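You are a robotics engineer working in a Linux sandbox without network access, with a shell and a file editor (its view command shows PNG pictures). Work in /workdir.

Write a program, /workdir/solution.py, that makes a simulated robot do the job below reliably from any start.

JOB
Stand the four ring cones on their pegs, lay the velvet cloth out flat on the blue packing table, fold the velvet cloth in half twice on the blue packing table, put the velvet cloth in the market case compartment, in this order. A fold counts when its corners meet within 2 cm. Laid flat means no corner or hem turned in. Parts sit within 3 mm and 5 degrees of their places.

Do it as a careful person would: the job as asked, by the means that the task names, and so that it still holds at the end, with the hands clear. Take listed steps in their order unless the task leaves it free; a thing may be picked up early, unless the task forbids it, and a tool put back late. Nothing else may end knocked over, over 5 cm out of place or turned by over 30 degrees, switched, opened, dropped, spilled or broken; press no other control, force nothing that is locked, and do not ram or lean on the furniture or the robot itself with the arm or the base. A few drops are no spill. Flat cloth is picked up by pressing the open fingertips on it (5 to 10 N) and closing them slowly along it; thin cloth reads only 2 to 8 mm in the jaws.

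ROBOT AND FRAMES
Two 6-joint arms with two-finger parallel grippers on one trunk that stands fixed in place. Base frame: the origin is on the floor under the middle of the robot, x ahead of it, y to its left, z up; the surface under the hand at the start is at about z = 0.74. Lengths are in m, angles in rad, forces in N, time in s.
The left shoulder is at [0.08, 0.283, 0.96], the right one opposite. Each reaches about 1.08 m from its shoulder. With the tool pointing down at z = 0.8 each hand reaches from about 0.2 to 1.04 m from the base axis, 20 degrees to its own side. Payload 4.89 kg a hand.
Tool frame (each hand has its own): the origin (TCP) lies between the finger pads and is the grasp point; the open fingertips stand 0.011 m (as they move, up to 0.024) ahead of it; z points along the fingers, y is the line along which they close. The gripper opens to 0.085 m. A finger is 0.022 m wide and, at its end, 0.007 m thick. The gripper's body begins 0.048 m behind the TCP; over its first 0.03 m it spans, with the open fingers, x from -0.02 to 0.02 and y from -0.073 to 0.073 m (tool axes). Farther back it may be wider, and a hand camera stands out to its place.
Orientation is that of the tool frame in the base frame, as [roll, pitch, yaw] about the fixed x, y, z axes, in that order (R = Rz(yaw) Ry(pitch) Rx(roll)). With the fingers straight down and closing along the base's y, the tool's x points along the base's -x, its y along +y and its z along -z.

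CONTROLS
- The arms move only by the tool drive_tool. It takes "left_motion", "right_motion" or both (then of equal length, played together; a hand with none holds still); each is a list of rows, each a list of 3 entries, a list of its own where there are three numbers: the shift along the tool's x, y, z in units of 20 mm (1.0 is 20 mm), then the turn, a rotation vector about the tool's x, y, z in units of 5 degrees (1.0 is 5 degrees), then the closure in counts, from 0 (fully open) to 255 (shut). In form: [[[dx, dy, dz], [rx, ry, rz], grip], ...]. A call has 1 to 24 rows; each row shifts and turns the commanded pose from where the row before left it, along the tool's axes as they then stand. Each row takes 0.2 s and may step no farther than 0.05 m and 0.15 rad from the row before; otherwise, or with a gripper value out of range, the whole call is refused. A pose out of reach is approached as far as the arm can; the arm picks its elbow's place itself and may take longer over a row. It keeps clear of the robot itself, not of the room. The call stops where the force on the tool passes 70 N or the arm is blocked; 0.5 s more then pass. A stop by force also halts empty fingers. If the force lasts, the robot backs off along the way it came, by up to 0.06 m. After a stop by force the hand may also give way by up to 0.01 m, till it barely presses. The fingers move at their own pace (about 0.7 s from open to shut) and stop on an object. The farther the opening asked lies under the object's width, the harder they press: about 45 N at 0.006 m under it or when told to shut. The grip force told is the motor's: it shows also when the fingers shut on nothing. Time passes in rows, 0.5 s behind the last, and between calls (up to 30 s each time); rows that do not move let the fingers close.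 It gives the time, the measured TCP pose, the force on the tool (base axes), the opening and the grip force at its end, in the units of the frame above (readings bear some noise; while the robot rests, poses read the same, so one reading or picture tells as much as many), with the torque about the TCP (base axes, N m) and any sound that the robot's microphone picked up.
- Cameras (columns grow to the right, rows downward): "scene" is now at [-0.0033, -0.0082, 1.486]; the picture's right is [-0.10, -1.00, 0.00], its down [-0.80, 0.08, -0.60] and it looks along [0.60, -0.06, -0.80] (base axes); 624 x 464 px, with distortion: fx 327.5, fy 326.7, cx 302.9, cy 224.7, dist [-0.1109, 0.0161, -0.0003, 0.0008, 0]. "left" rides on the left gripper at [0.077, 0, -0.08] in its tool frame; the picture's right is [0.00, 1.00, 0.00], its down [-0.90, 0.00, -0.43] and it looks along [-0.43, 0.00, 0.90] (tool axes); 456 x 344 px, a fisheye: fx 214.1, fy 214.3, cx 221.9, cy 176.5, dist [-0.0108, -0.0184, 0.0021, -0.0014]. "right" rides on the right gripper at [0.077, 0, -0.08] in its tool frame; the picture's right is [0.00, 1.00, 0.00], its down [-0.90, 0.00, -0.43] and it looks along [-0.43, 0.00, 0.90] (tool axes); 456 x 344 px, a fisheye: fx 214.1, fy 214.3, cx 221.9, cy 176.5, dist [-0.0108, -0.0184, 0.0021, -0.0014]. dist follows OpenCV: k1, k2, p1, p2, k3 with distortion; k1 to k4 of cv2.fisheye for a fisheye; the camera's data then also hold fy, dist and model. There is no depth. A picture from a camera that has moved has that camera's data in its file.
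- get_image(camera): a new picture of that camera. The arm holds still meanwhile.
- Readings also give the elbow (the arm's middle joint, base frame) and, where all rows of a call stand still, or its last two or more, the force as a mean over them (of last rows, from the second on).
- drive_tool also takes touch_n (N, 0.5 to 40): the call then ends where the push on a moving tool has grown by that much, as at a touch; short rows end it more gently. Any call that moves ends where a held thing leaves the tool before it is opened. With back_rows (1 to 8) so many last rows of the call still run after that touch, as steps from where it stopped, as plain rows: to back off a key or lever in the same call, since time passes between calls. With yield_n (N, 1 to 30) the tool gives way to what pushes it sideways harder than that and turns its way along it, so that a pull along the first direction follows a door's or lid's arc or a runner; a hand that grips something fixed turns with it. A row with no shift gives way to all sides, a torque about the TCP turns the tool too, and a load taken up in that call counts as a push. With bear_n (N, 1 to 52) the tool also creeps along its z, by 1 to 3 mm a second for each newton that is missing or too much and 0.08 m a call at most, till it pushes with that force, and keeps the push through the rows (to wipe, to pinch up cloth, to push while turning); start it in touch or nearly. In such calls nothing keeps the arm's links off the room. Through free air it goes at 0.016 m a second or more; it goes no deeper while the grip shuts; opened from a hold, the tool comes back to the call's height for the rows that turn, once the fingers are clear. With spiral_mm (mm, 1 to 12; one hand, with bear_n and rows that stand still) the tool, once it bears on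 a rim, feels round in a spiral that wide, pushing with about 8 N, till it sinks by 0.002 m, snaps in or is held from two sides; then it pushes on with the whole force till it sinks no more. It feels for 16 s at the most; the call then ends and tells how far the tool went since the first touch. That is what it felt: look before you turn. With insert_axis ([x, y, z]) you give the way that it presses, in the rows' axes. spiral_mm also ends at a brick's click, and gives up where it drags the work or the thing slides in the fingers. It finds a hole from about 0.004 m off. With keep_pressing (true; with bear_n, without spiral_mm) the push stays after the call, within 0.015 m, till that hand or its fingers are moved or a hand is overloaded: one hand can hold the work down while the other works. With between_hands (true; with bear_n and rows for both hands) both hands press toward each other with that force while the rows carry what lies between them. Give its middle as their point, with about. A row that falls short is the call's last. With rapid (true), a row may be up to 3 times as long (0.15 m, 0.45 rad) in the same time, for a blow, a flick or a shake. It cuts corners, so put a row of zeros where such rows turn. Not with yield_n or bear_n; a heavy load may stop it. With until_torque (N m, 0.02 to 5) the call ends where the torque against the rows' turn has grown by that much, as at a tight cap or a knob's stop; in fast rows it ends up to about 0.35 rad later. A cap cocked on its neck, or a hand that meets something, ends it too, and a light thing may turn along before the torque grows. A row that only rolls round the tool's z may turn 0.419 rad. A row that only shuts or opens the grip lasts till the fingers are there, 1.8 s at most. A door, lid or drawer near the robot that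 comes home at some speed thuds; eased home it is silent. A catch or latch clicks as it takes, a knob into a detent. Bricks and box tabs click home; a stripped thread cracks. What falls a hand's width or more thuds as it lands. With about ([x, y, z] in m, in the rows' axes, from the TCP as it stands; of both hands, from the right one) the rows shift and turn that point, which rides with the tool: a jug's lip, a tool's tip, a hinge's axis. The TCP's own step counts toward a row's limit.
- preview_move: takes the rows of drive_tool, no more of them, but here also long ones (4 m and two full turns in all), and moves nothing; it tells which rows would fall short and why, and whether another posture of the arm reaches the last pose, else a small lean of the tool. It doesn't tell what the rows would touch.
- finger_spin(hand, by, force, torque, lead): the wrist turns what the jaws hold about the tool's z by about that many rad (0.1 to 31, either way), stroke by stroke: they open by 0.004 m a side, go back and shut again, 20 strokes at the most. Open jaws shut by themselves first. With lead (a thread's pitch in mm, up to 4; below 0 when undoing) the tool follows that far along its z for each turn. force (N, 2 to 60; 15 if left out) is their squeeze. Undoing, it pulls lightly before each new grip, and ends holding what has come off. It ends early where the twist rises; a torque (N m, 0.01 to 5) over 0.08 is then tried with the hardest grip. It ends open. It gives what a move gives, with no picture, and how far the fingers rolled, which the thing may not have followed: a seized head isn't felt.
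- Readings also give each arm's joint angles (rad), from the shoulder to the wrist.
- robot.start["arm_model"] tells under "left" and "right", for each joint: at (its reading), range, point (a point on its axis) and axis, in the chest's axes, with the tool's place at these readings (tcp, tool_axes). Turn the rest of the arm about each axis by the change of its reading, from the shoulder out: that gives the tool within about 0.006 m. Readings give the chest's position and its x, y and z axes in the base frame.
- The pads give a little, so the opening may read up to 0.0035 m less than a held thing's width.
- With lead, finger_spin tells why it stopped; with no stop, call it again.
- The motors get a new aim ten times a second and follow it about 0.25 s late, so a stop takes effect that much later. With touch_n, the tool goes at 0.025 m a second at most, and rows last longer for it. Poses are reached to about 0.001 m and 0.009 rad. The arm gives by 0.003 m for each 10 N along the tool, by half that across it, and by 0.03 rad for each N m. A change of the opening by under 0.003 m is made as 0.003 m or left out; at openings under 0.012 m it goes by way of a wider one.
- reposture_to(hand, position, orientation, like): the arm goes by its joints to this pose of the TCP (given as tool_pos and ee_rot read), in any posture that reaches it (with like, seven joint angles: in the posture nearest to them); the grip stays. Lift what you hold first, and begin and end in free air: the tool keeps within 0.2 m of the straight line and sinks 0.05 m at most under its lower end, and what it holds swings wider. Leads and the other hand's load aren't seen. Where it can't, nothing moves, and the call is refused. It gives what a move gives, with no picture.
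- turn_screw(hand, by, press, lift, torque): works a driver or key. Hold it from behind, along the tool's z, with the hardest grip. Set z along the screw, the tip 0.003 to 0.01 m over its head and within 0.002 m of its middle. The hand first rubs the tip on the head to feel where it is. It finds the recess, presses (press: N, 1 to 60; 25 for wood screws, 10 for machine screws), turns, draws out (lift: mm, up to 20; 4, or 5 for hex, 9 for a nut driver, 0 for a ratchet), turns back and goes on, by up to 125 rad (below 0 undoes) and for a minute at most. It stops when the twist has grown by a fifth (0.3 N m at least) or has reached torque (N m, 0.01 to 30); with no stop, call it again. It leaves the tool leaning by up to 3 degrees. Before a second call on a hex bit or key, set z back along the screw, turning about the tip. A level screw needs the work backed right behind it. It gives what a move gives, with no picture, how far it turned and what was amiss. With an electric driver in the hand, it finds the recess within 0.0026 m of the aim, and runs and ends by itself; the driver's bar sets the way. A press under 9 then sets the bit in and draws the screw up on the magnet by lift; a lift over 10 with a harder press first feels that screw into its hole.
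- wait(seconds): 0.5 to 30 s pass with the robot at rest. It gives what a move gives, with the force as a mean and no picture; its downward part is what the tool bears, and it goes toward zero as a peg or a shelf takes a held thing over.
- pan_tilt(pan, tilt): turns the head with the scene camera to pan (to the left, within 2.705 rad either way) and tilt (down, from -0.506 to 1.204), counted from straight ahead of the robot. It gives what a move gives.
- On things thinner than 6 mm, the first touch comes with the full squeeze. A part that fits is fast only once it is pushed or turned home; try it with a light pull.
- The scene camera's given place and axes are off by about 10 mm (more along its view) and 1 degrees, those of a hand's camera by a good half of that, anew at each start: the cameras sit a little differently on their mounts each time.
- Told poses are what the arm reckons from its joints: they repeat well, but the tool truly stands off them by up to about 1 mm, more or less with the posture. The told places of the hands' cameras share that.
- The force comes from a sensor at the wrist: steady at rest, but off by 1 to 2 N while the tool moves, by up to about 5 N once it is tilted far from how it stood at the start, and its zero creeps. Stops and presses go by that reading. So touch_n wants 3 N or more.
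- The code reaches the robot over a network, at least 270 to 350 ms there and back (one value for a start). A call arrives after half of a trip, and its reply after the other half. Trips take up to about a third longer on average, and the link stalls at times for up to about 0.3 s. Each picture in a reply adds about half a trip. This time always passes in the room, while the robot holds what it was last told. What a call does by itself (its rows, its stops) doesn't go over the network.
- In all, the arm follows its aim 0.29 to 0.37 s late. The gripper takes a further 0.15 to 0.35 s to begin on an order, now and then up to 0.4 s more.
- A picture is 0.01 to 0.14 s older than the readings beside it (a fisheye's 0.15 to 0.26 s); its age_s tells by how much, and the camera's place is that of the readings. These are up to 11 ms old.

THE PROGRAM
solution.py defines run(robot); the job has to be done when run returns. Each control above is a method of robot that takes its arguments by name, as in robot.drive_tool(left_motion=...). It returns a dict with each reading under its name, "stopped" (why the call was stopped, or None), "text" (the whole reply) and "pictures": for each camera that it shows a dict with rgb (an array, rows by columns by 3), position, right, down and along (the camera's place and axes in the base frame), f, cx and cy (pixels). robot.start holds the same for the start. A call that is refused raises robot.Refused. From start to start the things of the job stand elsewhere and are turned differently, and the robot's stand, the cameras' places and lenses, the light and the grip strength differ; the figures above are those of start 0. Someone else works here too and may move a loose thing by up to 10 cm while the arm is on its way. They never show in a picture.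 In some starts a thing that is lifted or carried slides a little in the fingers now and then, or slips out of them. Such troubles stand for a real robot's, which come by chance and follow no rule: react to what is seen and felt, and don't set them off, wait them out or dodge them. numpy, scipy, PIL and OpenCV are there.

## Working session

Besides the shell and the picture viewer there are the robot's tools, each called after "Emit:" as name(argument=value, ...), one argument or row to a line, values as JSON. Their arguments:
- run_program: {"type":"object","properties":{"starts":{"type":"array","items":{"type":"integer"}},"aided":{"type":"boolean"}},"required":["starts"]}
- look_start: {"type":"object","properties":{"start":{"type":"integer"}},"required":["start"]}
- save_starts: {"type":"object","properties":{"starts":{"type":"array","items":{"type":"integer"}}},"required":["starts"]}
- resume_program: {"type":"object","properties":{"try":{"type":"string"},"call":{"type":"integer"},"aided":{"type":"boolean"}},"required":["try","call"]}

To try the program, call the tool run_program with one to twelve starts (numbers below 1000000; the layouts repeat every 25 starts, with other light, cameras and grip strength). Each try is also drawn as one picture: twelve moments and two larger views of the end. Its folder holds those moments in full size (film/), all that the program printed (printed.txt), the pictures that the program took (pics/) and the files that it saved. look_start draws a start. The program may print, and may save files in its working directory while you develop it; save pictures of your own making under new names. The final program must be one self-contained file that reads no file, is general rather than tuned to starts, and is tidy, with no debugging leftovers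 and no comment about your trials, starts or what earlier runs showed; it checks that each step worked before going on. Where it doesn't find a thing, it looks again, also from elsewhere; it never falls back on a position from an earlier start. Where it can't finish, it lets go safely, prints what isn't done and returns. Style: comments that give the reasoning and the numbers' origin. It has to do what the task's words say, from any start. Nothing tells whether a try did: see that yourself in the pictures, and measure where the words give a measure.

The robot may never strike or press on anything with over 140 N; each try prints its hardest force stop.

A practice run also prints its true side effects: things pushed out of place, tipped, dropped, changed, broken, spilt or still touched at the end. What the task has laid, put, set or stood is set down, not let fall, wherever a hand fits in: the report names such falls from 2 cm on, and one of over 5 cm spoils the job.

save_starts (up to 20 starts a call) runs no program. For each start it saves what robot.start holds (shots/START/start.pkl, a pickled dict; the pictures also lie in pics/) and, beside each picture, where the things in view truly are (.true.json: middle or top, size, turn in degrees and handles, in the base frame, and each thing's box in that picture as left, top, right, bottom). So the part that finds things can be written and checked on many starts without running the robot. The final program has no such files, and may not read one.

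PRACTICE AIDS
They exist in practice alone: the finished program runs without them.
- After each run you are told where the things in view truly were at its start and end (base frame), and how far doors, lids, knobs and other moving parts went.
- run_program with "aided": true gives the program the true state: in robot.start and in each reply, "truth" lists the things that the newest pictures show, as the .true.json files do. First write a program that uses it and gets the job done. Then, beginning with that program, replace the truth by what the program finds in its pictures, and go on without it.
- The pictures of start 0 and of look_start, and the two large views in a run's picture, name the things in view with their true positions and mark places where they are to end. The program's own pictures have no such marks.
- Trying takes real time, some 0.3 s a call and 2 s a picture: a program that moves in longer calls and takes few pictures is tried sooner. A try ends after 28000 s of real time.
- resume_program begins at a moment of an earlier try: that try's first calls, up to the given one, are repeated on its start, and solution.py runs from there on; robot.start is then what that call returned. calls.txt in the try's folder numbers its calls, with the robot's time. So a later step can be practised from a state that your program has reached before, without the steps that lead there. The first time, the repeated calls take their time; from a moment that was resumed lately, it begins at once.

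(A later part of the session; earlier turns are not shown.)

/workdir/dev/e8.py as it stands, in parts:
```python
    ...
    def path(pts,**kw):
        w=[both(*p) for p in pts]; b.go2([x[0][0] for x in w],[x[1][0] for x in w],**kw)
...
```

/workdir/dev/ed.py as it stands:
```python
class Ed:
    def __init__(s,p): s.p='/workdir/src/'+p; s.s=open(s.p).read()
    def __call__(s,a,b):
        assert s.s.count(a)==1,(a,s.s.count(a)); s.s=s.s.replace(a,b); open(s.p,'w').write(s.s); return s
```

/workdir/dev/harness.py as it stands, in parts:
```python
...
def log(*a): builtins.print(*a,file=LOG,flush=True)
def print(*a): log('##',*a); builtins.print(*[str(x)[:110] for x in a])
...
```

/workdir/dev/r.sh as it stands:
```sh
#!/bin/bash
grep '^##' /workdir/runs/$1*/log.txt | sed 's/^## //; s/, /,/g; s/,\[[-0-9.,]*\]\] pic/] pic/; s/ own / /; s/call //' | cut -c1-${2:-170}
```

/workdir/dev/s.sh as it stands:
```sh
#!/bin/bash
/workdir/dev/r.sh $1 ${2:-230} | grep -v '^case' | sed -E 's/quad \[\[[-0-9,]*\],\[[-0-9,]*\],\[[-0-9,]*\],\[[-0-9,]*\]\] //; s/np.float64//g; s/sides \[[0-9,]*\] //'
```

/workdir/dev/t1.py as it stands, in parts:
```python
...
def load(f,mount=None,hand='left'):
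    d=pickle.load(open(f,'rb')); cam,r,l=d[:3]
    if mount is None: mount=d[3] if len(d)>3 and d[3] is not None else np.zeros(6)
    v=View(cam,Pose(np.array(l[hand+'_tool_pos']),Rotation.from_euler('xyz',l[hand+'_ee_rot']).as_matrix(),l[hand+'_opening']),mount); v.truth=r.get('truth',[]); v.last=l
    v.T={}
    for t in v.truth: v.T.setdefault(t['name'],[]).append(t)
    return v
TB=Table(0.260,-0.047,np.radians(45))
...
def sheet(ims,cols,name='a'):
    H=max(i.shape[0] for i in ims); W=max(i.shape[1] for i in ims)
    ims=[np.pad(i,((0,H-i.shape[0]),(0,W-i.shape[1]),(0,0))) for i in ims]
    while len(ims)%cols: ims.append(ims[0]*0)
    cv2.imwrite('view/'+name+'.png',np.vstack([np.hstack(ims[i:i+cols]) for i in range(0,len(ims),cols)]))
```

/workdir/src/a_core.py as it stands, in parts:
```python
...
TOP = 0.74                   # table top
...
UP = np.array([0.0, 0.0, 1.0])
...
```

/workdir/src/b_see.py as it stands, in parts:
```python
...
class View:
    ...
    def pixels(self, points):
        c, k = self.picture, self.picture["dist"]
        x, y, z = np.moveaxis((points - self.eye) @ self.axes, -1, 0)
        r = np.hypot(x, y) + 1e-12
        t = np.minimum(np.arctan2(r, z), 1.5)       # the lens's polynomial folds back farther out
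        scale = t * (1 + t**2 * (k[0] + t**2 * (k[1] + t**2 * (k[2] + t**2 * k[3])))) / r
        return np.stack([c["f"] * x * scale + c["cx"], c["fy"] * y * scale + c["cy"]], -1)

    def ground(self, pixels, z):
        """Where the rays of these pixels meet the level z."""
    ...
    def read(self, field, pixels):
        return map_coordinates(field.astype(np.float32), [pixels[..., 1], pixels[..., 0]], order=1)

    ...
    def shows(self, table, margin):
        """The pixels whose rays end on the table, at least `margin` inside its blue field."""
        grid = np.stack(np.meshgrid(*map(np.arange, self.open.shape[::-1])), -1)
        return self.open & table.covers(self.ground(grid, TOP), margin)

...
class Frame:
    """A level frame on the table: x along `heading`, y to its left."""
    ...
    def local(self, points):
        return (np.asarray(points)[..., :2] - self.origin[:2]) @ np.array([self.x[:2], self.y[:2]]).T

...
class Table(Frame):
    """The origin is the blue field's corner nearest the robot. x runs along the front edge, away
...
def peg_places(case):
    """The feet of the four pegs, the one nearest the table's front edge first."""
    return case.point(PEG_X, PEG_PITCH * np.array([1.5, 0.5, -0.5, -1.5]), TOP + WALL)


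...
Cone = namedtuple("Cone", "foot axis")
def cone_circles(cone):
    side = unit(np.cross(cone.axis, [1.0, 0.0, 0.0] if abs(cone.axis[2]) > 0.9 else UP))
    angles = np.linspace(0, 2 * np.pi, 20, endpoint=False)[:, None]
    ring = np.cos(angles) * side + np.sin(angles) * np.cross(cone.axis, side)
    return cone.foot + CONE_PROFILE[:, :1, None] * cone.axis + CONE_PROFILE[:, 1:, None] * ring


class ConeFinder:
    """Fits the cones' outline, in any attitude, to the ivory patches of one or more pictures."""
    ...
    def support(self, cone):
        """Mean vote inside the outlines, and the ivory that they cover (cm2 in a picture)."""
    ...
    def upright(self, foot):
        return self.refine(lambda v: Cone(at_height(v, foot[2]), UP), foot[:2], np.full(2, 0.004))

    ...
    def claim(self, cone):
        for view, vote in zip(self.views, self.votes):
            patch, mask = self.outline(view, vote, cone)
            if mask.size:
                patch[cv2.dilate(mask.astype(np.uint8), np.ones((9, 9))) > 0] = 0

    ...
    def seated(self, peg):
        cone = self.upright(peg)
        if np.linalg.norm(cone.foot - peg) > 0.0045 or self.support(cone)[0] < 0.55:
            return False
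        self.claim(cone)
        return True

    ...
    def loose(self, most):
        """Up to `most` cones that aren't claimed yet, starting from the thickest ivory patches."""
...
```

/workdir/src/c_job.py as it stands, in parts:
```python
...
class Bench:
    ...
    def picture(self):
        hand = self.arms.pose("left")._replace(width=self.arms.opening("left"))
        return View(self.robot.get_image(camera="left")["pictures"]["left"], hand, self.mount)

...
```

View /workdir/view/a.png

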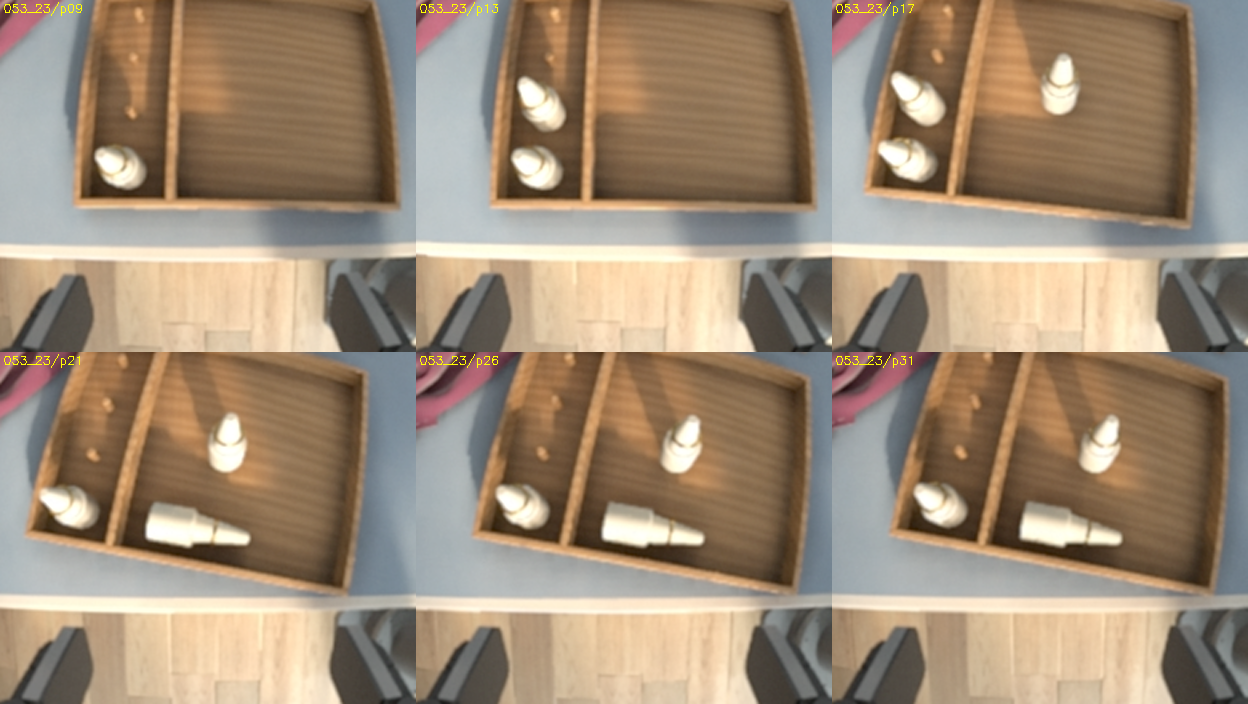

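```bash
cd /workdir && cat dev/t1.py | head -40; cat > dev/t8.py <<'E'
import sys,re; sys.path.insert(0,'dev')
from t1 import *
# seated() margins over all survey pictures
rows=[]
for d in sorted(glob.glob('runs/045*')+glob.glob('runs/053*')):
    L=open(d+'/log.txt').read()
    cs=re.findall(r'## case \[([^\]]*)\] table \[([^\]]*)\].*pic (\d+)',L)
    out=[]; bad=[]
    for c,t,n in cs[1:40]:
        v=load('%s/p%02d.pkl'%(d,int(n)-1)); case=Frame(*map(float,c.split())); tb=Table(*map(float,t.split()))
        f=ConeFinder([v],tb)
        for peg in peg_places(case):
            true=any(np.linalg.norm(np.array(q['centre'])-peg-0.04*UP)<0.006 for q in v.T.get('ring cone',[]))
            cone=f.upright(peg); e=np.linalg.norm(cone.foot-peg)*1000; s=f.support(cone)[0]
            got=f.seated(peg)
            if true: out.append((e,s))
            if got!=true: bad.append((int(n)-1,true,round(e,1),round(s,2)))
    out=np.array(out); sat=np.mean(v.picture['rgb'].max(2)>250)
    print(d[5:],len(out),'err max %.1f'%out[:,0].max(),'support min %.2f med %.2f'%(out[:,1].min(),np.median(out[:,1])),bad[:4],len(bad),flush=True)
E
time python3 dev/t8.py
```

```text
import sys,glob,pickle,time; sys.path.insert(0,'dev')
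exec(''.join(open(f).read() for f in sorted(glob.glob('src/*.py'))))
np.set_printoptions(precision=4,suppress=True,linewidth=170)
def load(f,mount=None,hand='left'):
    d=pickle.load(open(f,'rb')); cam,r,l=d[:3]
    if mount is None: mount=d[3] if len(d)>3 and d[3] is not None else np.zeros(6)
    v=View(cam,Pose(np.array(l[hand+'_tool_pos']),Rotation.from_euler('xyz',l[hand+'_ee_rot']).as_matrix(),l[hand+'_opening']),mount); v.truth=r.get('truth',[]); v.last=l
    v.T={}
    for t in v.truth: v.T.setdefault(t['name'],[]).append(t)
    return v
TB=Table(0.260,-0.047,np.radians(45))
def masks(v,tb=TB):
    im=v.picture['rgb'][:,:,::-1].copy()//2
    im[v.is_table()]=(120,60,0); im[v.is_wood()]=(0,70,120); im[v.is_velvet()]=(120,0,120); return im
def sheet(ims,cols,name='a'):
    H=max(i.shape[0] for i in ims); W=max(i.shape[1] for i in ims)
    ims=[np.pad(i,((0,H-i.shape[0]),(0,W-i.shape[1]),(0,0))) for i in ims]
    while len(ims)%cols: ims.append(ims[0]*0)
    cv2.imwrite('view/'+name+'.png',np.vstack([np.hstack(ims[i:i+cols]) for i in range(0,len(ims),cols)]))
045_start0 50 err max 2.2 support min 0.93 med 0.95 [] 0
045_start1 50 err max 2.6 support min 0.83 med 0.94 [] 0
045_start10 50 err max 2.4 support min 0.90 med 0.94 [] 0
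045_start11 50 err max 2.9 support min 0.92 med 0.95 [] 0
045_start2 45 err max 2.5 support min 0.96 med 0.97 [] 0
045_start3 50 err max 2.2 support min 0.91 med 0.94 [] 0
045_start4 50 err max 2.1 support min 0.90 med 0.96 [] 0
045_start5 54 err max 2.6 support min 0.95 med 0.97 [] 0
045_start6 54 err max 2.5 support min 0.95 med 0.97 [] 0
045_start7 50 err max 2.2 support min 0.95 med 0.96 [] 0
045_start8 54 err max 2.3 support min 0.94 med 0.95 [] 0
045_start9 54 err max 1.9 support min 0.91 med 0.96 [] 0
053_start12 50 err max 2.1 support min 0.92 med 0.95 [] 0
053_start13 51 err max 2.5 support min 0.64 med 0.77 [] 0
053_start14 50 err max 2.2 support min 0.64 med 0.86 [] 0
053_start15 50 err max 2.0 support min 0.93 med 0.96 [] 0
053_start16 50 err max 1.8 support min 0.93 med 0.95 [] 0
053_start17 50 err max 2.3 support min 0.96 med 0.97 [] 0
053_start18 50 err max 1.5 support min 0.77 med 0.90 [] 0
053_start19 74 err max 1.7 support min 0.82 med 0.94 [] 0
053_start20 50 err max 1.4 support min 0.64 med 0.94 [] 0
053_start21 46 err max 2.1 support min 0.95 med 0.97 [] 0
053_start22 50 err max 1.9 support min 0.93 med 0.97 [] 0
053_start23 55 err max 1.3 support min 0.31 med 0.55 [(13, True, np.float64(1.1), np.float64(0.5)), (13, True, np.float64(0.3), np.float64(0.41)), (17, True, np.float64(0.6), np.float64(0.43)), (21, True, np.float64(0.5), np.float64(0.43))] 27
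real	0m43.565s
user	0m42.357s
sys	0m1.635s
```

```bash
cd /workdir && cat > dev/t9.py <<'E'
import sys,re; sys.path.insert(0,'dev')
from t1 import *
for d in sorted(glob.glob('runs/045*')+glob.glob('runs/053*')):
    acc={k:[] for k in ('cone','board','table','case')}
    for n in (5,6,9,10,13,14):
        v=load('%s/p%02d.pkl'%(d,n)); f=ConeFinder([v],TB); H,W=v.open.shape
        cm=np.zeros((H,W),np.uint8)
        for q in v.T.get('ring cone',[]):
            if q['tilt']>3: continue
            c=v.pixels(cone_circles(Cone(np.array(q['centre'])-0.04*UP,UP)))
            for pair in zip(c,c[1:]): cv2.fillConvexPoly(cm,cv2.convexHull(np.vstack(pair).astype(np.int32)),1)
        inner=cv2.erode(cm,np.ones((5,5)))>0; outer=cv2.dilate(cm,np.ones((9,9)))==0
        grid=np.stack(np.meshgrid(np.arange(W),np.arange(H)),-1); G=v.ground(grid,TOP+0.006)
        bm=np.zeros((H,W),bool)
        for q in v.T.get('grey cone board',[]):
            F=Frame(*q['centre'][:2],np.radians(q['yaw'])); l=np.abs(F.local(G)); bm=(l[...,0]<0.118)&(l[...,1]<0.022)
        F=np.dstack([v.red,v.blue,v.bright,v.picture['rgb'][...,0],v.picture['rgb'][...,1]])
        acc['cone'].append(F[inner&v.open]); acc['board'].append(F[bm&outer&v.open]); acc['table'].append(F[v.shows(TB,0.02)&outer&(v.red<0.25)&~(cv2.dilate(bm.astype(np.uint8),np.ones((15,15)))>0)])
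    c,b,t=(np.vstack(acc[k]) for k in ('cone','board','table'))
    p=lambda a,i,q:np.percentile(a[:,i],q)
    print(d[5:].ljust(12),'cone blue50/90 %.2f %.2f br10/50 %.2f %.2f R50/90 %3.0f %3.0f'%(p(c,1,50),p(c,1,90),p(c,2,10),p(c,2,50),p(c,3,50),p(c,3,90)),'| board blue %.2f br50/99 %.2f %.2f R99 %3.0f'%(p(b,1,50),p(b,2,50),p(b,2,99),p(b,3,99)),'| table br99.9 %.2f R %3.0f'%(p(t,2,99.9),p(t,3,99.9)))
E
python3 dev/t9.py
```

```text
045_start0   cone blue50/90 -0.27 -0.24 br10/50 -0.22 0.21 R50/90 115 183 | board blue -0.14 br50/99 -0.26 -0.15 R99  77 | table br99.9 0.25 R 100
045_start1   cone blue50/90 -0.24 -0.21 br10/50 -0.13 0.28 R50/90 161 201 | board blue -0.12 br50/99 -0.10 -0.00 R99 111 | table br99.9 0.21 R 135
045_start10  cone blue50/90 -0.26 -0.22 br10/50 -0.12 0.35 R50/90 157 207 | board blue -0.13 br50/99 -0.07 0.03 R99 104 | table br99.9 0.24 R 115
045_start11  cone blue50/90 -0.26 -0.24 br10/50 -0.12 0.43 R50/90 145 200 | board blue -0.13 br50/99 -0.10 0.00 R99  94 | table br99.9 0.40 R 115
045_start2   cone blue50/90 -0.25 -0.23 br10/50 0.00 0.46 R50/90 127 179 | board blue -0.14 br50/99 -0.23 -0.06 R99  73 | table br99.9 0.39 R  92
045_start3   cone blue50/90 -0.25 -0.23 br10/50 -0.06 0.33 R50/90 163 217 | board blue -0.13 br50/99 -0.18 0.00 R99 115 | table br99.9 0.16 R 114
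045_start4   cone blue50/90 -0.24 -0.23 br10/50 -0.06 0.32 R50/90 144 184 | board blue -0.13 br50/99 -0.16 -0.06 R99  99 | table br99.9 0.27 R 120
045_start5   cone blue50/90 -0.26 -0.25 br10/50 -0.03 0.45 R50/90 156 206 | board blue -0.13 br50/99 -0.09 0.02 R99 101 | table br99.9 0.26 R 108
045_start6   cone blue50/90 -0.26 -0.24 br10/50 -0.07 0.32 R50/90 151 198 | board blue -0.13 br50/99 -0.12 -0.03 R99 107 | table br99.9 0.15 R 108
045_start7   cone blue50/90 -0.25 -0.23 br10/50 -0.04 0.33 R50/90 152 194 | board blue -0.13 br50/99 -0.16 -0.04 R99 100 | table br99.9 0.18 R 106
045_start8   cone blue50/90 -0.26 -0.25 br10/50 -0.03 0.40 R50/90 143 193 | board blue -0.14 br50/99 -0.13 -0.02 R99  94 | table br99.9 0.17 R  93
045_start9   cone blue50/90 -0.24 -0.23 br10/50 -0.05 0.29 R50/90 185 229 | board blue -0.13 br50/99 -0.17 -0.06 R99 126 | table br99.9 0.32 R 155
053_start12  cone blue50/90 -0.26 -0.24 br10/50 -0.02 0.37 R50/90 142 183 | board blue -0.14 br50/99 -0.13 -0.03 R99  91 | table br99.9 0.13 R  92
053_start13  cone blue50/90 -0.26 -0.22 br10/50 -0.17 0.21 R50/90 153 216 | board blue -0.13 br50/99 -0.11 0.04 R99 130 | table br99.9 0.19 R 129
053_start14  cone blue50/90 -0.25 -0.22 br10/50 -0.10 0.26 R50/90 166 235 | board blue -0.13 br50/99 -0.23 -0.12 R99 112 | table br99.9 0.16 R 123
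053_start15  cone blue50/90 -0.26 -0.24 br10/50 -0.10 0.33 R50/90 168 212 | board blue -0.13 br50/99 -0.10 0.01 R99 115 | table br99.9 0.26 R 129
053_start16  cone blue50/90 -0.26 -0.24 br10/50 -0.03 0.38 R50/90 137 184 | board blue -0.13 br50/99 -0.16 -0.02 R99  90 | table br99.9 0.14 R  88
053_start17  cone blue50/90 -0.26 -0.25 br10/50 -0.17 0.26 R50/90 125 194 | board blue -0.14 br50/99 -0.34 -0.15 R99  79 | table br99.9 0.22 R  98
053_start18  cone blue50/90 -0.26 -0.24 br10/50 0.01 0.39 R50/90 165 223 | board blue -0.13 br50/99 -0.16 -0.02 R99 101 | table br99.9 0.38 R 149
053_start19  cone blue50/90 -0.25 -0.24 br10/50 -0.08 0.28 R50/90 161 224 | board blue -0.13 br50/99 -0.15 -0.06 R99 106 | table br99.9 0.13 R 113
053_start20  cone blue50/90 -0.26 -0.25 br10/50 0.05 0.47 R50/90 133 169 | board blue -0.14 br50/99 -0.12 0.03 R99  83 | table br99.9 0.25 R 104
053_start21  cone blue50/90 -0.24 -0.23 br10/50 0.01 0.47 R50/90 147 196 | board blue -0.13 br50/99 -0.11 -0.01 R99  87 | table br99.9 0.20 R  95
053_start22  cone blue50/90 -0.25 -0.23 br10/50 -0.01 0.38 R50/90 171 229 | board blue -0.13 br50/99 -0.22 -0.11 R99 109 | table br99.9 0.21 R 121
053_start23  cone blue50/90 -0.28 -0.21 br10/50 -0.16 0.27 R50/90 160 255 | board blue -0.14 br50/99 -0.26 0.22 R99 140 | table br99.9 0.43 R 170
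```

```bash
cd /workdir && python3 - <<'P'
import sys; sys.path.insert(0,'dev')
from ed import Ed
e=Ed('b_see.py')
e('''                     * np.clip((view.red - 0.05) / 0.1, 0, 1))
''','''                     * np.clip((view.red - 0.05) / 0.1, 0, 1))
            # Against the dark case it may be overexposed and lose its hue; table and board stay under 170.
            ivory = np.maximum(ivory, np.clip((view.picture["rgb"].min(2) - 170.0) / 30, 0, 1))
''')
P
python3 dev/t8.py | awk '{print $1,$5,$8,$10,$NF}' | tr '\n' ';'
cat > dev/t10.py <<'E'
import sys,re; sys.path.insert(0,'dev')
from t1 import *
d='runs/053_start23'; L=open(d+'/log.txt').read()
ims=[]
for n in map(int,sys.argv[1:]):
    v=load('%s/p%02d.pkl'%(d,n)); f=ConeFinder([v],TB)
    vo=cv2.resize(f.votes[0],v.open.shape[::-1]); im=(255*(v.picture['rgb'][...,::-1]/255.)**0.7).astype(np.uint8); im[vo>0]=im[vo>0]//2+np.array([0,127,0],np.uint8); ims.append(im)
sheet(ims,3)
E
python3 dev/t10.py 35 36 38 39 50 51
```

```text
045_start0 2.2 0.93 0.95 0;045_start1 2.6 0.85 0.95 0;045_start10 2.4 0.90 0.94 0;045_start11 2.9 0.92 0.95 0;045_start2 2.5 0.96 0.97 0;045_start3 2.2 0.91 0.95 0;045_start4 2.1 0.90 0.96 0;045_start5 2.6 0.95 0.97 0;045_start6 2.5 0.95 0.97 0;045_start7 2.2 0.95 0.96 0;045_start8 2.3 0.94 0.95 0;045_start9 1.9 0.91 0.96 0;053_start12 2.1 0.92 0.95 0;053_start13 2.5 0.91 0.95 0;053_start14 2.3 0.91 0.96 0;053_start15 2.0 0.93 0.96 0;053_start16 1.8 0.93 0.95 0;053_start17 2.3 0.96 0.97 0;053_start18 1.5 0.86 0.93 0;053_start19 1.7 0.90 0.95 0;053_start20 1.4 0.64 0.94 0;053_start21 2.1 0.95 0.97 0;053_start22 1.9 0.93 0.97 0;053_start23 1.3 0.83 0.95 0;
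```

View /workdir/view/a.png

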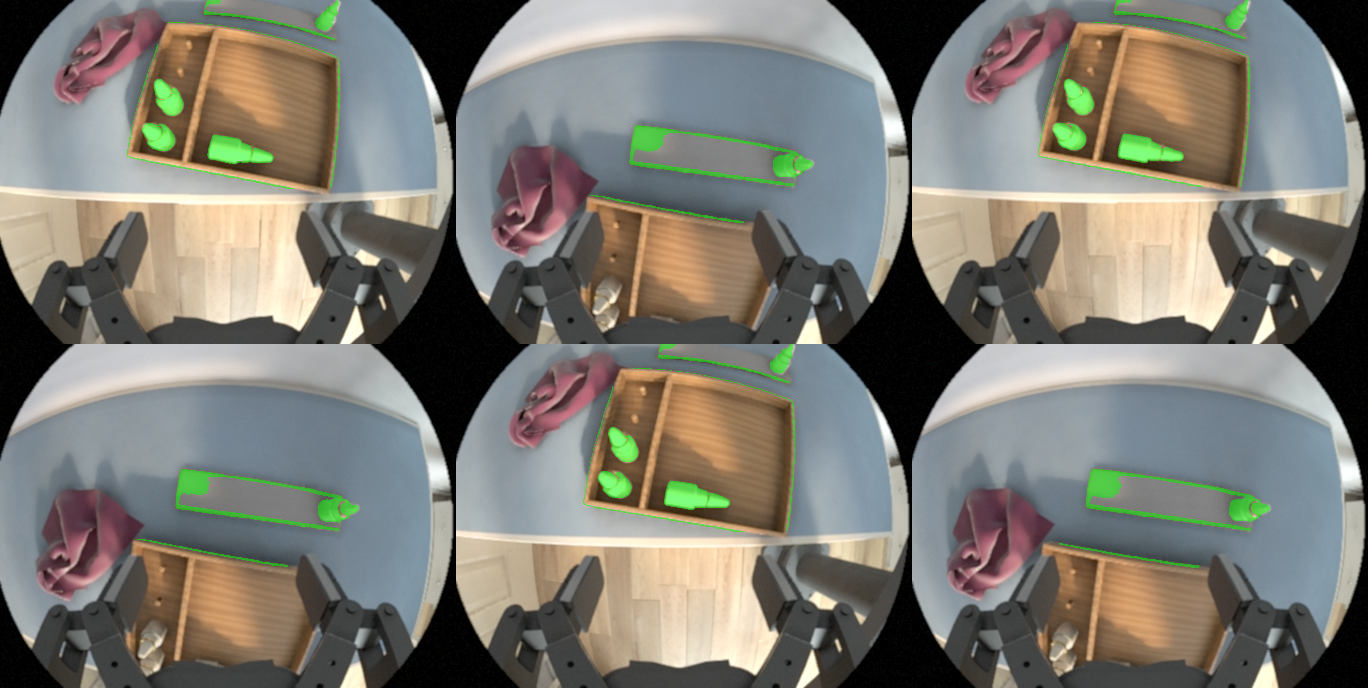

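```bash
cd /workdir && cat > dev/t11.py <<'E'
import sys,re; sys.path.insert(0,'dev')
from t1 import *
def stats(f,c):
    B=[];per=[]
    for view,vote in zip(f.views,f.votes):
        cm=np.zeros(view.open.shape,np.uint8); q=view.pixels(cone_circles(c))
        for pair in zip(q,q[1:]): cv2.fillConvexPoly(cm,cv2.convexHull(np.vstack(pair).astype(np.int32)),1)
        m=(cv2.erode(cm,np.ones((3,3)))>0)&view.open
        B.append(np.c_[view.blue[m],view.red[m],view.bright[m]])
    B=np.vstack(B); return np.round([np.median(B[:,0]),np.median(B[:,1]),*np.percentile(B[:,2],[10,90])],2)
for d in sorted(sum((glob.glob('runs/%s*'%r) for r in sys.argv[1:]),[])):
    L=open(d+'/log.txt').read(); ns=[int(n) for n in re.findall(r'## survey \d \[\(.*pic (\d+)',L)]
    good=[]
    for n in ns[:(14 if len(ns)>6 else 6)]:
        vs=[load('%s/p%02d.pkl'%(d,k)) for k in (n-2,n-1)]; f=ConeFinder(vs,TB); g=ConeFinder(vs,TB)
        T=vs[0].T.get('ring cone',[])+vs[1].T.get('ring cone',[])
        cs=vs[0].T.get('market case'); 
        if cs:
            for peg in peg_places(Frame(*cs[0]['centre'][:2],np.radians(cs[0]['yaw']+180))):
                if any(np.linalg.norm(np.array(q['centre'])-peg-0.04*UP)<0.006 for q in T): f.claim(Cone(peg,UP))
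        for c in f.loose(5):
            q=min(T,key=lambda q:np.linalg.norm(c.foot+0.04*c.axis-q['centre'])); e=np.linalg.norm(c.foot+0.04*c.axis-q['centre'])*1000
            s=g.support(c)
            if e>6 or q['tilt']>5 or s[0]<0.75: print(d[5:],n,'err %.0f'%e,'tilt',q['tilt'],round(np.degrees(np.arccos(c.axis[2]))),'sup %.2f %.1f'%s,stats(g,c))
            else: good.append([s[0],*stats(g,c)])
    good=np.array(good); print(d[5:],'good',len(good),good.min(0).round(2),good.max(0).round(2),flush=True)
E
time python3 dev/t11.py 053_start23 053_start13 053_start14 045_start2 053_start20
```

```text
045_start2 18 err 13 tilt 90 106 sup 0.75 12.5 [-0.25  0.21 -0.51  0.45]
045_start2 22 err 14 tilt 91 102 sup 0.78 13.1 [-0.25  0.21 -0.51  0.44]
045_start2 26 err 14 tilt 90 100 sup 0.74 12.6 [-0.25  0.21 -0.48  0.42]
045_start2 30 err 12 tilt 90 101 sup 0.79 13.1 [-0.25  0.21 -0.46  0.41]
045_start2 34 err 26 tilt 91 90 sup 0.72 9.1 [-0.25  0.21 -0.82  0.5 ]
045_start2 34 err 6 tilt 91 94 sup 0.92 14.4 [-0.25  0.21 -0.21  0.52]
045_start2 38 err 6 tilt 91 90 sup 0.91 14.2 [-0.25  0.21 -0.23  0.53]
045_start2 42 err 27 tilt 91 90 sup 0.71 8.9 [-0.25  0.21 -0.81  0.5 ]
045_start2 42 err 5 tilt 91 91 sup 0.92 14.2 [-0.25  0.21 -0.22  0.54]
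045_start2 46 err 27 tilt 91 90 sup 0.75 9.6 [-0.25  0.21 -0.82  0.52]
045_start2 46 err 6 tilt 91 90 sup 0.91 14.3 [-0.25  0.21 -0.19  0.52]
045_start2 50 err 32 tilt 90 90 sup 0.72 9.0 [-0.25  0.21 -0.73  0.54]
045_start2 50 err 4 tilt 90 90 sup 0.87 13.1 [-0.25  0.21 -0.39  0.52]
045_start2 54 err 32 tilt 90 90 sup 0.74 9.3 [-0.25  0.21 -0.72  0.51]
045_start2 54 err 3 tilt 90 90 sup 0.88 13.2 [-0.25  0.21 -0.4   0.51]
045_start2 58 err 6 tilt 90 90 sup 0.88 13.6 [-0.25  0.21 -0.3   0.52]
045_start2 good 15 [ 0.94 -0.26  0.2  -0.25  0.62] [ 0.98 -0.23  0.22  0.16  0.8 ]
053_start13 good 13 [ 0.86 -0.25  0.21 -0.27  0.32] [ 0.96 -0.23  0.23  0.09  0.63]
053_start14 good 10 [ 0.89 -0.26  0.22 -0.27  0.4 ] [ 0.94 -0.24  0.23  0.04  0.62]
053_start20 7 err 36 tilt 0 111 sup 0.64 5.0 [-0.26  0.21 -0.12  0.64]
053_start20 15 err 39 tilt 0 107 sup 0.61 4.7 [-0.26  0.21 -0.08  0.65]
053_start20 19 err 13 tilt 0 49 sup 0.79 5.5 [-0.25  0.21 -0.24  0.64]
053_start20 good 7 [ 0.83 -0.26  0.21 -0.15  0.64] [ 0.96 -0.26  0.22  0.17  0.72]
053_start23 7 err 7 tilt 0 0 sup 0.97 7.5 [-0.28  0.25  0.22  0.91]
053_start23 23 err 19 tilt 90 99 sup 0.92 10.7 [-0.26  0.23  0.11  0.74]
053_start23 28 err 22 tilt 90 105 sup 0.92 10.9 [-0.27  0.23  0.06  0.78]
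053_start23 33 err 37 tilt 90 49 sup 0.92 10.8 [-0.28  0.24  0.06  0.83]
053_start23 37 err 44 tilt 90 45 sup 0.91 11.0 [-0.25  0.21  0.01  0.71]
053_start23 37 err 198 tilt 0 0 sup 0.64 4.0 [-0.21  0.26 -0.02  0.2 ]
053_start23 40 err 33 tilt 90 53 sup 0.92 10.9 [-0.26  0.22  0.04  0.73]
053_start23 40 err 199 tilt 0 0 sup 0.60 3.7 [-0.21  0.26 -0.01  0.2 ]
053_start23 44 err 38 tilt 90 48 sup 0.93 11.0 [-0.25  0.22  0.07  0.75]
053_start23 44 err 199 tilt 0 0 sup 0.66 4.1 [-0.21  0.26 -0.02  0.2 ]
053_start23 48 err 22 tilt 90 108 sup 0.94 11.2 [-0.26  0.22  0.08  0.75]
053_start23 48 err 198 tilt 0 0 sup 0.72 4.5 [-0.21  0.26 -0.    0.21]
053_start23 52 err 47 tilt 90 44 sup 0.93 11.4 [-0.25  0.21  0.01  0.74]
053_start23 52 err 198 tilt 0 0 sup 0.74 4.6 [-0.21  0.26  0.    0.21]
053_start23 57 err 21 tilt 90 109 sup 0.95 11.2 [-0.26  0.22  0.05  0.78]
053_start23 57 err 198 tilt 0 0 sup 0.71 4.4 [-0.21  0.26  0.02  0.21]
053_start23 62 err 25 tilt 90 97 sup 0.92 11.1 [-0.25  0.21  0.01  0.7 ]
053_start23 62 err 198 tilt 0 0 sup 0.76 4.7 [-0.21  0.27  0.01  0.22]
053_start23 good 23 [ 0.79 -0.28  0.19 -0.38  0.29] [ 0.93 -0.21  0.25  0.36  0.85]
real	0m49.202s
user	0m48.911s
sys	0m0.572s
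```

```bash
cd /workdir && dev/s.sh 053_start20 150 | grep -E '^(survey|close|cones)'; cat > dev/t9.py <<'E'
import sys,re; sys.path.insert(0,'dev')
from t1 import *
for d in sorted(glob.glob('runs/045*')+glob.glob('runs/053*'))[::2]+['runs/053_start23','runs/053_start20']:
    acc={k:[] for k in ('cone','board','table','case')}
    for n in (5,6,9,10,13,14,36,39) if '23' in d else (5,6,9,10,13,14):
        v=load('%s/p%02d.pkl'%(d,n)); f=ConeFinder([v],TB); H,W=v.open.shape
        cm=np.zeros((H,W),np.uint8)
        for q in v.T.get('ring cone',[]):
            if q['tilt']>3: continue
            c=v.pixels(cone_circles(Cone(np.array(q['centre'])-0.04*UP,UP)))
            for pair in zip(c,c[1:]): cv2.fillConvexPoly(cm,cv2.convexHull(np.vstack(pair).astype(np.int32)),1)
        inner=cv2.erode(cm,np.ones((3,3)))>0; outer=cv2.dilate(cm,np.ones((9,9)))==0
        grid=np.stack(np.meshgrid(np.arange(W),np.arange(H)),-1); G=v.ground(grid,TOP+0.006)
        bm=np.zeros((H,W),bool)
        for q in v.T.get('grey cone board',[]):
            F=Frame(*q['centre'][:2],np.radians(q['yaw'])); l=np.abs(F.local(G)); bm=(l[...,0]<0.122)&(l[...,1]<0.025)
        F=v.red+v.blue; ok=v.picture['rgb'].min(2)<170
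        acc['cone'].append(F[inner&v.open&ok]); acc['board'].append(F[bm&outer&v.open])
    c,b=(np.concatenate(acc[k]) for k in ('cone','board'))
    print(d[5:].ljust(12),'cone',np.percentile(c,[10,50,90,97]).round(3),'board',np.percentile(b,[3,10,50,90]).round(3) if len(b) else '')
E
python3 dev/t9.py
```

```text
survey 0 [([-1.2,0.5,0.0],0,0),([-1.2,0.6,0.0],0,0),([23.1,-3.1,-26.9],111,0),([-0.1,0.8,0.0],0,0)] pic 7
survey 1 [([-1.7,0.5,0.0],0,0),([5.2,-0.4,1.1],135,0),([-0.4,1.0,0.0],0,0)] pic 11
survey 2 [([24.3,-4.2,-29.6],107,0),([0.5,1.1,0.0],0,0)] pic 15
survey 3 [([-12.5,3.4,0.7],49,0)] pic 19
close ([0.0,0.4,0.0],0,0) pic 22
survey 4 [] pic 25
survey 4 [] pic 58
045_start0   cone [-0.117 -0.057 -0.033 -0.021] board [0.012 0.022 0.045 0.065]
045_start10  cone [-0.161 -0.045 -0.02  -0.005] board [0.019 0.027 0.042 0.057]
045_start2   cone [-0.111 -0.044 -0.029 -0.017] board [0.021 0.028 0.043 0.056]
045_start4   cone [-0.123 -0.032 -0.012  0.   ] board [0.027 0.035 0.051 0.065]
045_start6   cone [-0.122 -0.045 -0.023 -0.011] board [0.021 0.028 0.042 0.056]
045_start8   cone [-0.138 -0.045 -0.026 -0.011] board [0.02  0.028 0.042 0.056]
053_start12  cone [-0.133 -0.044 -0.019 -0.005] board [0.002 0.016 0.042 0.066]
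053_start14  cone [-0.124 -0.035 -0.014  0.002] board [0.029 0.037 0.054 0.068]
053_start16  cone [-0.124 -0.046 -0.029 -0.022] board [0.016 0.025 0.043 0.059]
053_start18  cone [-0.124 -0.054  0.007  0.028] board [-0.004  0.01   0.039  0.07 ]
053_start20  cone [-0.111 -0.054 -0.032 -0.021] board [-0.003  0.013  0.041  0.068]
053_start22  cone [-0.11  -0.034 -0.016 -0.008] board [0.032 0.039 0.055 0.067]
053_start23  cone [-0.106 -0.034  0.017  0.025] board [0.028 0.035 0.047 0.073]
053_start20  cone [-0.111 -0.054 -0.032 -0.021] board [-0.003  0.013  0.041  0.068]
```

```bash
cd /workdir && python3 - <<'P'
import sys; sys.path.insert(0,'dev')
from ed import Ed
e=Ed('b_see.py')
e('''            # Ivory is yellower than the board and the table's sheen, and less red than the wood.
            ivory = (np.clip((-0.15 - view.blue) / 0.06, 0, 1) * np.clip((0.41 - view.red) / 0.08, 0, 1)
                     * np.clip((view.red - 0.05) / 0.1, 0, 1))
''','''            # Ivory is yellower than the board and the table's sheen, and less red than the wood.
            # Sunlight yellows the board too, but leaves red + blue at 0.045, against -0.04 on a cone.
            ivory = (np.clip((-0.15 - view.blue) / 0.06, 0, 1) * np.clip((0.41 - view.red) / 0.08, 0, 1)
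                     * np.clip((view.red - 0.05) / 0.1, 0, 1) * np.clip((0.045 - view.red - view.blue) / 0.025, 0, 1))
''')
P
python3 dev/t8.py | awk '{print $1,$5,$8,$10,$NF}' | tr '\n' ';'; python3 dev/t11.py 053_start23 053_start18 | cut -c1-100;  python3 dev/t10.py 35 36 38 
```

```text
045_start0 2.2 0.92 0.95 0;045_start1 2.8 0.84 0.94 0;045_start10 2.4 0.90 0.94 0;045_start11 2.3 0.92 0.95 0;045_start2 2.5 0.96 0.97 0;045_start3 2.2 0.90 0.95 0;045_start4 2.1 0.89 0.96 0;045_start5 2.6 0.95 0.97 0;045_start6 2.5 0.95 0.97 0;045_start7 2.2 0.94 0.96 0;045_start8 2.3 0.93 0.95 0;045_start9 1.9 0.91 0.96 0;053_start12 2.1 0.90 0.94 0;053_start13 2.4 0.91 0.95 0;053_start14 2.3 0.91 0.96 0;053_start15 2.0 0.93 0.96 0;053_start16 1.8 0.93 0.95 0;053_start17 2.5 0.95 0.97 0;053_start18 6.3 0.27 0.72 8;053_start19 1.7 0.90 0.95 0;053_start20 3.9 0.05 0.94 14;053_start21 2.1 0.95 0.97 0;053_start22 2.0 0.93 0.97 0;053_start23 1.4 0.82 0.95 0;053_start18 good 10 [ 0.9  -0.27  0.21 -0.14  0.5 ] [ 0.95 -0.24  0.22  0.17  0.72]
053_start23 23 err 30 tilt 90 58 sup 0.92 10.7 [-0.26  0.23  0.1   0.74]
053_start23 28 err 20 tilt 90 106 sup 0.93 10.9 [-0.27  0.23  0.09  0.78]
053_start23 33 err 30 tilt 90 52 sup 0.94 10.8 [-0.28  0.24  0.07  0.83]
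053_start23 37 err 45 tilt 90 45 sup 0.90 10.9 [-0.25  0.21  0.01  0.71]
053_start23 40 err 46 tilt 90 44 sup 0.90 10.9 [-0.26  0.22 -0.01  0.73]
053_start23 44 err 36 tilt 90 48 sup 0.93 10.8 [-0.25  0.21  0.09  0.75]
053_start23 48 err 22 tilt 90 108 sup 0.94 11.2 [-0.26  0.22  0.08  0.75]
053_start23 52 err 50 tilt 90 43 sup 0.91 11.2 [-0.25  0.21 -0.04  0.74]
053_start23 57 err 44 tilt 90 44 sup 0.93 11.1 [-0.26  0.22  0.03  0.78]
053_start23 62 err 25 tilt 90 97 sup 0.92 11.1 [-0.25  0.21  0.01  0.7 ]
053_start23 good 24 [ 0.77 -0.28  0.19 -0.38  0.29] [ 0.96 -0.21  0.25  0.36  0.91]
```

```bash
cd /workdir && for s in 17 16; do echo == $s; dev/s.sh 053_start$s 170 | sed -n '/^drape/,$p' | grep -v '^board\|^survey\|^pinch pose' | cut -c1-165; done
```

```text
== 17
drape 131 [[279,-162,1],[-16,-175,0],[-31,14,-98],[235,37,-104]] open 0.65 top 0.747 
find 133 [[279,-162,1],[-16,-175,0],[-31,14,-98],[235,37,-104]] open 0.65 top 0.747 miss 0.128 area 0
find 151 [[279,-162,1],[-16,-175,0],[-31,14,-98],[235,37,-104]] open 0.65 top 0.747 miss 0.118 area 0
draw_on 159 [[308,-319,1],[14,-320,1],[7,-23,1],[287,-30,22]] open 1.0 top 0.762 
find 162 [[308,-319,1],[14,-320,1],[7,-23,1],[287,-30,22]] open 1.0 top 0.762 miss 0.015 area 0.0848
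smooth 168 [[329,-298,1],[35,-302,1],[24,-7,1],[310,-9,19]] open 0.98 top 0.759 
smooth 174 [[325,-295,1],[31,-300,1],[22,-7,1],[308,-7,19]] open 0.99 top 0.759 
find 181 [[325,-295,1],[31,-300,1],[22,-7,1],[308,-7,19]] open 0.99 top 0.759 miss 0.012 area 0.0852 p
spread 0.232 False 185
pinch 191 [[335,-259,1],[39,-283,1],[27,-21,1],[316,-32,19]] open 0.85 top 0.763 o2.5 g27 o2.0 g27
first_fold 197 [[341,-88,1],[47,-49,1],[39,-52,3],[325,-68,19]] open 0.5 top 0.759 GAPS [9.0,32.0]
find 200 [[341,-88,1],[47,-49,1],[39,-52,3],[325,-68,19]] open 0.5 top 0.759 miss 0.147 area 0.0432
drag 208 [[470,30,-5],[426,-249,1],[429,-258,2],[452,13,19]] open 0.5 top 0.76 
find 210 [[470,30,-5],[426,-249,1],[429,-258,2],[452,13,19]] open 0.5 top 0.76 miss 0.155 area 0.0406
bring_to_edge 210 [[470,30,-5],[426,-249,1],[429,-258,2],[452,13,19]] open 0.5 top 0.76 
take_at_edge 217 [[471,31,-1],[426,-249,1],[429,-258,2],[454,15,19]] open 0.5 top 0.76 o2.5 g27 o85.1 g0
second_fold 222 [[458,-257,24],[426,-252,1],[429,-259,1],[445,-246,7]] open 0.26 top 0.776 GAP3d 40 level 32
find 224 [[458,-257,24],[426,-252,1],[429,-259,1],[445,-246,7]] open 0.26 top 0.776 miss 0.212 
drag 231 [[459,-11,27],[438,5,1],[431,-1,1],[449,-11,7]] open 0.27 top 0.768 
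find 234 [[459,-11,27],[438,5,1],[431,-1,1],[449,-11,7]] open 0.27 top 0.768 miss 0.230 area 0.0198 p
drag 240 [[477,0,27],[460,22,-3],[452,19,0],[469,6,7]] open 0.27 top 0.768 
find 242 [[477,0,27],[460,22,-3],[452,19,0],[469,6,7]] open 0.27 top 0.768 miss 0.221 area 0.0194 pic
bring_to_edge 242 [[477,0,27],[460,22,-3],[452,19,0],[469,6,7]] open 0.27 top 0.768 
take_at_edge 251 [[471,5,13],[460,23,0],[451,20,2],[467,13,6]] open 0.27 top 0.768 o3.1 g27 o85.1 g0
stow 258 [[696,-86,18],[687,-61,7],[680,-63,7],[693,-76,15]] open 0.27 top 0.771 GAP3d 30 level 27
find 260 [[696,-86,18],[687,-61,7],[680,-63,7],[693,-76,15]] open 0.27 top 0.771 miss 0.201 area 
tidy 276 [[286,-88,18],[277,-62,7],[270,-64,7],[283,-77,15]] open 0.28 top 0.771 GAP3d 30 level 28
find 278 [[286,-88,18],[277,-62,7],[270,-64,7],[283,-77,15]] open 0.28 top 0.771 miss 0.201 area 
tidy 282 [[286,-88,18],[277,-62,7],[270,-64,7],[283,-77,15]] open 0.28 top 0.771 GAP3d 30 level 28
CONES DONE 284 t 703.5
The cones are on their pegs,and the cloth lies folded twice in the compartment.
real 1367 t 707.8
== 16
drape 127 [[289,-165,1],[-4,-180,1],[-25,14,-98],[240,38,-104]] open 0.66 top 0.747 
find 129 [[289,-165,1],[-4,-180,1],[-25,14,-98],[240,38,-104]] open 0.66 top 0.747 miss 0.121 area 0.05
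find 142 [[289,-165,1],[-4,-180,1],[-25,14,-98],[240,38,-104]] open 0.66 top 0.747 miss 0.122 area 0.05
draw_on 149 [[306,-318,1],[13,-319,1],[4,-23,5],[286,-28,21]] open 0.99 top 0.761 
find 152 [[306,-318,1],[13,-319,1],[4,-23,5],[286,-28,21]] open 0.99 top 0.761 miss 0.014 area 0.085
smooth 158 [[309,-314,1],[15,-315,1],[6,-22,5],[299,-18,8]] open 0.98 top 0.748 
smooth 164 [[305,-309,1],[12,-312,1],[4,-19,1],[296,-15,8]] open 1.0 top 0.748 
find 167 [[305,-309,1],[12,-312,1],[4,-19,1],[296,-15,8]] open 1.0 top 0.748 miss 0.007 area 0.0855 
spread 0.233 False 171
pinch 177 [[305,-293,1],[8,-292,1],[0,-37,2],[293,-30,8]] open 0.9 top 0.758 o2.5 g21 o2.5 g21
first_fold 183 [[306,-52,1],[14,-51,1],[2,-46,4],[296,-48,12]] open 0.5 top 0.755 GAPS [13.0,16.0]
find 186 [[306,-52,1],[14,-51,1],[2,-46,4],[296,-48,12]] open 0.5 top 0.755 miss 0.153 area 0.0433 p
cloth,trying again: something slipped from the fingers
find 199 [[447,25,-2],[441,-255,2],[436,-264,4],[443,15,12]] open 0.49 top 0.761 miss 0.152 area 0.03
drag 206 [[368,-58,1],[487,-304,2],[489,-315,5],[370,-72,12]] open 0.44 top 0.77 
find 212 [[368,-58,1],[487,-304,2],[489,-315,5],[370,-72,12]] open 0.44 top 0.77 miss 0.154 area 
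drag 218 [[455,17,1],[436,-265,1],[435,-274,1],[451,4,12]] open 0.48 top 0.762 
find 220 [[455,17,1],[436,-265,1],[435,-274,1],[451,4,12]] open 0.48 top 0.762 miss 0.157 area 0.0406
drag 226 [[456,26,-1],[440,-262,1],[439,-270,1],[452,13,12]] open 0.49 top 0.763 
find 228 [[456,26,-1],[440,-262,1],[439,-270,1],[452,13,12]] open 0.49 top 0.763 miss 0.152 area 0.04
bring_to_edge 228 [[456,26,-1],[440,-262,1],[439,-270,1],[452,13,12]] open 0.49 top 0.763 
take_at_edge 235 [[456,26,-1],[440,-262,1],[439,-270,1],[451,14,8]] open 0.49 top 0.763 o2.5 g21 o85.0 g0
second_fold 240 [[453,-256,8],[440,-262,1],[439,-270,1],[456,-251,5]] open 0.28 top 0.764 GAP3d 25 level 25
find 242 [[453,-256,8],[440,-262,1],[439,-270,1],[456,-251,5]] open 0.28 top 0.764 miss 0.205 a
drag 249 [[467,22,10],[460,32,-9],[451,34,-7],[472,19,3]] open 0.29 top 0.763 
find 252 [[467,22,10],[460,32,-9],[451,34,-7],[472,19,3]] open 0.29 top 0.763 miss 0.221 area 0.0194 
bring_to_edge 252 [[467,22,10],[460,32,-9],[451,34,-7],[472,19,3]] open 0.29 top 0.763 
take_at_edge 261 [[467,22,8],[460,35,-1],[452,36,-1],[471,19,6]] open 0.29 top 0.763 o4.3 g13 o85.0 g0
stow 268 [[701,-53,12],[697,-34,7],[688,-35,7],[705,-55,10]] open 0.26 top 0.777 GAP3d 26 level 26
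find 270 [[701,-53,12],[697,-34,7],[688,-35,7],[705,-55,10]] open 0.26 top 0.777 miss 0.217 area 
tidy 279 [[319,-49,12],[315,-30,7],[306,-31,7],[324,-51,10]] open 0.25 top 0.777 GAP3d 27 level 27
find 281 [[319,-49,12],[315,-30,7],[306,-31,7],[324,-51,10]] open 0.25 top 0.777 miss 0.218 area 
tidy 283 [[319,-49,12],[315,-30,7],[306,-31,7],[324,-51,10]] open 0.25 top 0.777 GAP3d 27 level 27
CONES DONE 285 t 687.0
The cones are on their pegs,and the cloth lies folded twice in the compartment.
real 1374 t 691.4
```

```bash
cd /workdir && cat > dev/t12.py <<'E'
import sys,re; sys.path.insert(0,'dev')
from t1 import *
ims=[]
for d in ('runs/053_start18','runs/053_start20'):
    L=open(d+'/log.txt').read()
    for c,t,n in re.findall(r'## case \[([^\]]*)\] table \[([^\]]*)\].*pic (\d+)',L)[1:]:
        v=load('%s/p%02d.pkl'%(d,int(n)-1)); case=Frame(*map(float,c.split())); f=ConeFinder([v],TB)
        o=[]
        for peg in peg_places(case):
            if any(np.linalg.norm(np.array(q['centre'])-peg-0.04*UP)<0.006 for q in v.T.get('ring cone',[])):
                cm=np.zeros(v.open.shape,np.uint8); q=v.pixels(cone_circles(Cone(peg,UP)))
                for pair in zip(q,q[1:]): cv2.fillConvexPoly(cm,cv2.convexHull(np.vstack(pair).astype(np.int32)),1)
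                m=cv2.erode(cm,np.ones((3,3)))>0
                o.append('%.2f(%.2f %.2f %d)'%(f.support(f.upright(peg))[0],np.median(v.red[m]),np.median(v.blue[m]),np.median(v.picture['rgb'][m][:,0])))
        if o and min(float(x[:4].rstrip('(')) for x in o)<0.7: print(d[9:],int(n)-1,*o); ims.append(v.picture['rgb'][...,::-1])
sheet(ims[::max(1,len(ims)//3)][:3],3)
E
python3 dev/t12.py
```

```text
start18 13 0.70(0.28 -0.26 170) 0.60(0.27 -0.25 168)
start18 17 0.73(0.27 -0.27 186) 0.76(0.26 -0.24 202) 0.67(0.25 -0.23 185)
start18 21 0.74(0.28 -0.27 175) 0.54(0.27 -0.25 177) 0.55(0.26 -0.23 168) 0.73(0.25 -0.23 154)
start18 24 0.76(0.28 -0.27 177) 0.61(0.27 -0.25 181) 0.63(0.26 -0.23 166) 0.62(0.25 -0.23 155)
start18 25 0.75(0.29 -0.28 190) 0.73(0.29 -0.27 197) 0.65(0.28 -0.27 178) 0.65(0.26 -0.24 159)
start18 31 0.77(0.29 -0.27 185) 0.63(0.29 -0.27 189) 0.57(0.28 -0.25 175) 0.55(0.26 -0.24 152)
start18 51 0.71(0.28 -0.27 185) 0.63(0.28 -0.26 182) 0.38(0.27 -0.23 165) 0.60(0.26 -0.24 157)
start18 53 0.69(0.29 -0.27 192) 0.53(0.28 -0.26 189) 0.45(0.26 -0.23 173) 0.59(0.26 -0.24 162)
start18 54 0.65(0.29 -0.28 170) 0.45(0.29 -0.26 172) 0.27(0.26 -0.23 160) 0.51(0.26 -0.23 148)
start20 35 0.48(0.32 -0.29 173) 0.42(0.31 -0.28 163) 0.43(0.28 -0.26 143) 0.59(0.27 -0.25 128)
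start20 49 0.42(0.32 -0.30 175) 0.47(0.30 -0.28 168) 0.39(0.28 -0.26 149) 0.51(0.27 -0.24 126)
start20 51 0.46(0.32 -0.31 171) 0.31(0.31 -0.28 158) 0.24(0.29 -0.26 138) 0.56(0.27 -0.25 120)
start20 53 0.23(0.32 -0.30 153) 0.11(0.31 -0.28 144) 0.05(0.29 -0.26 125) 0.43(0.28 -0.25 110)
```

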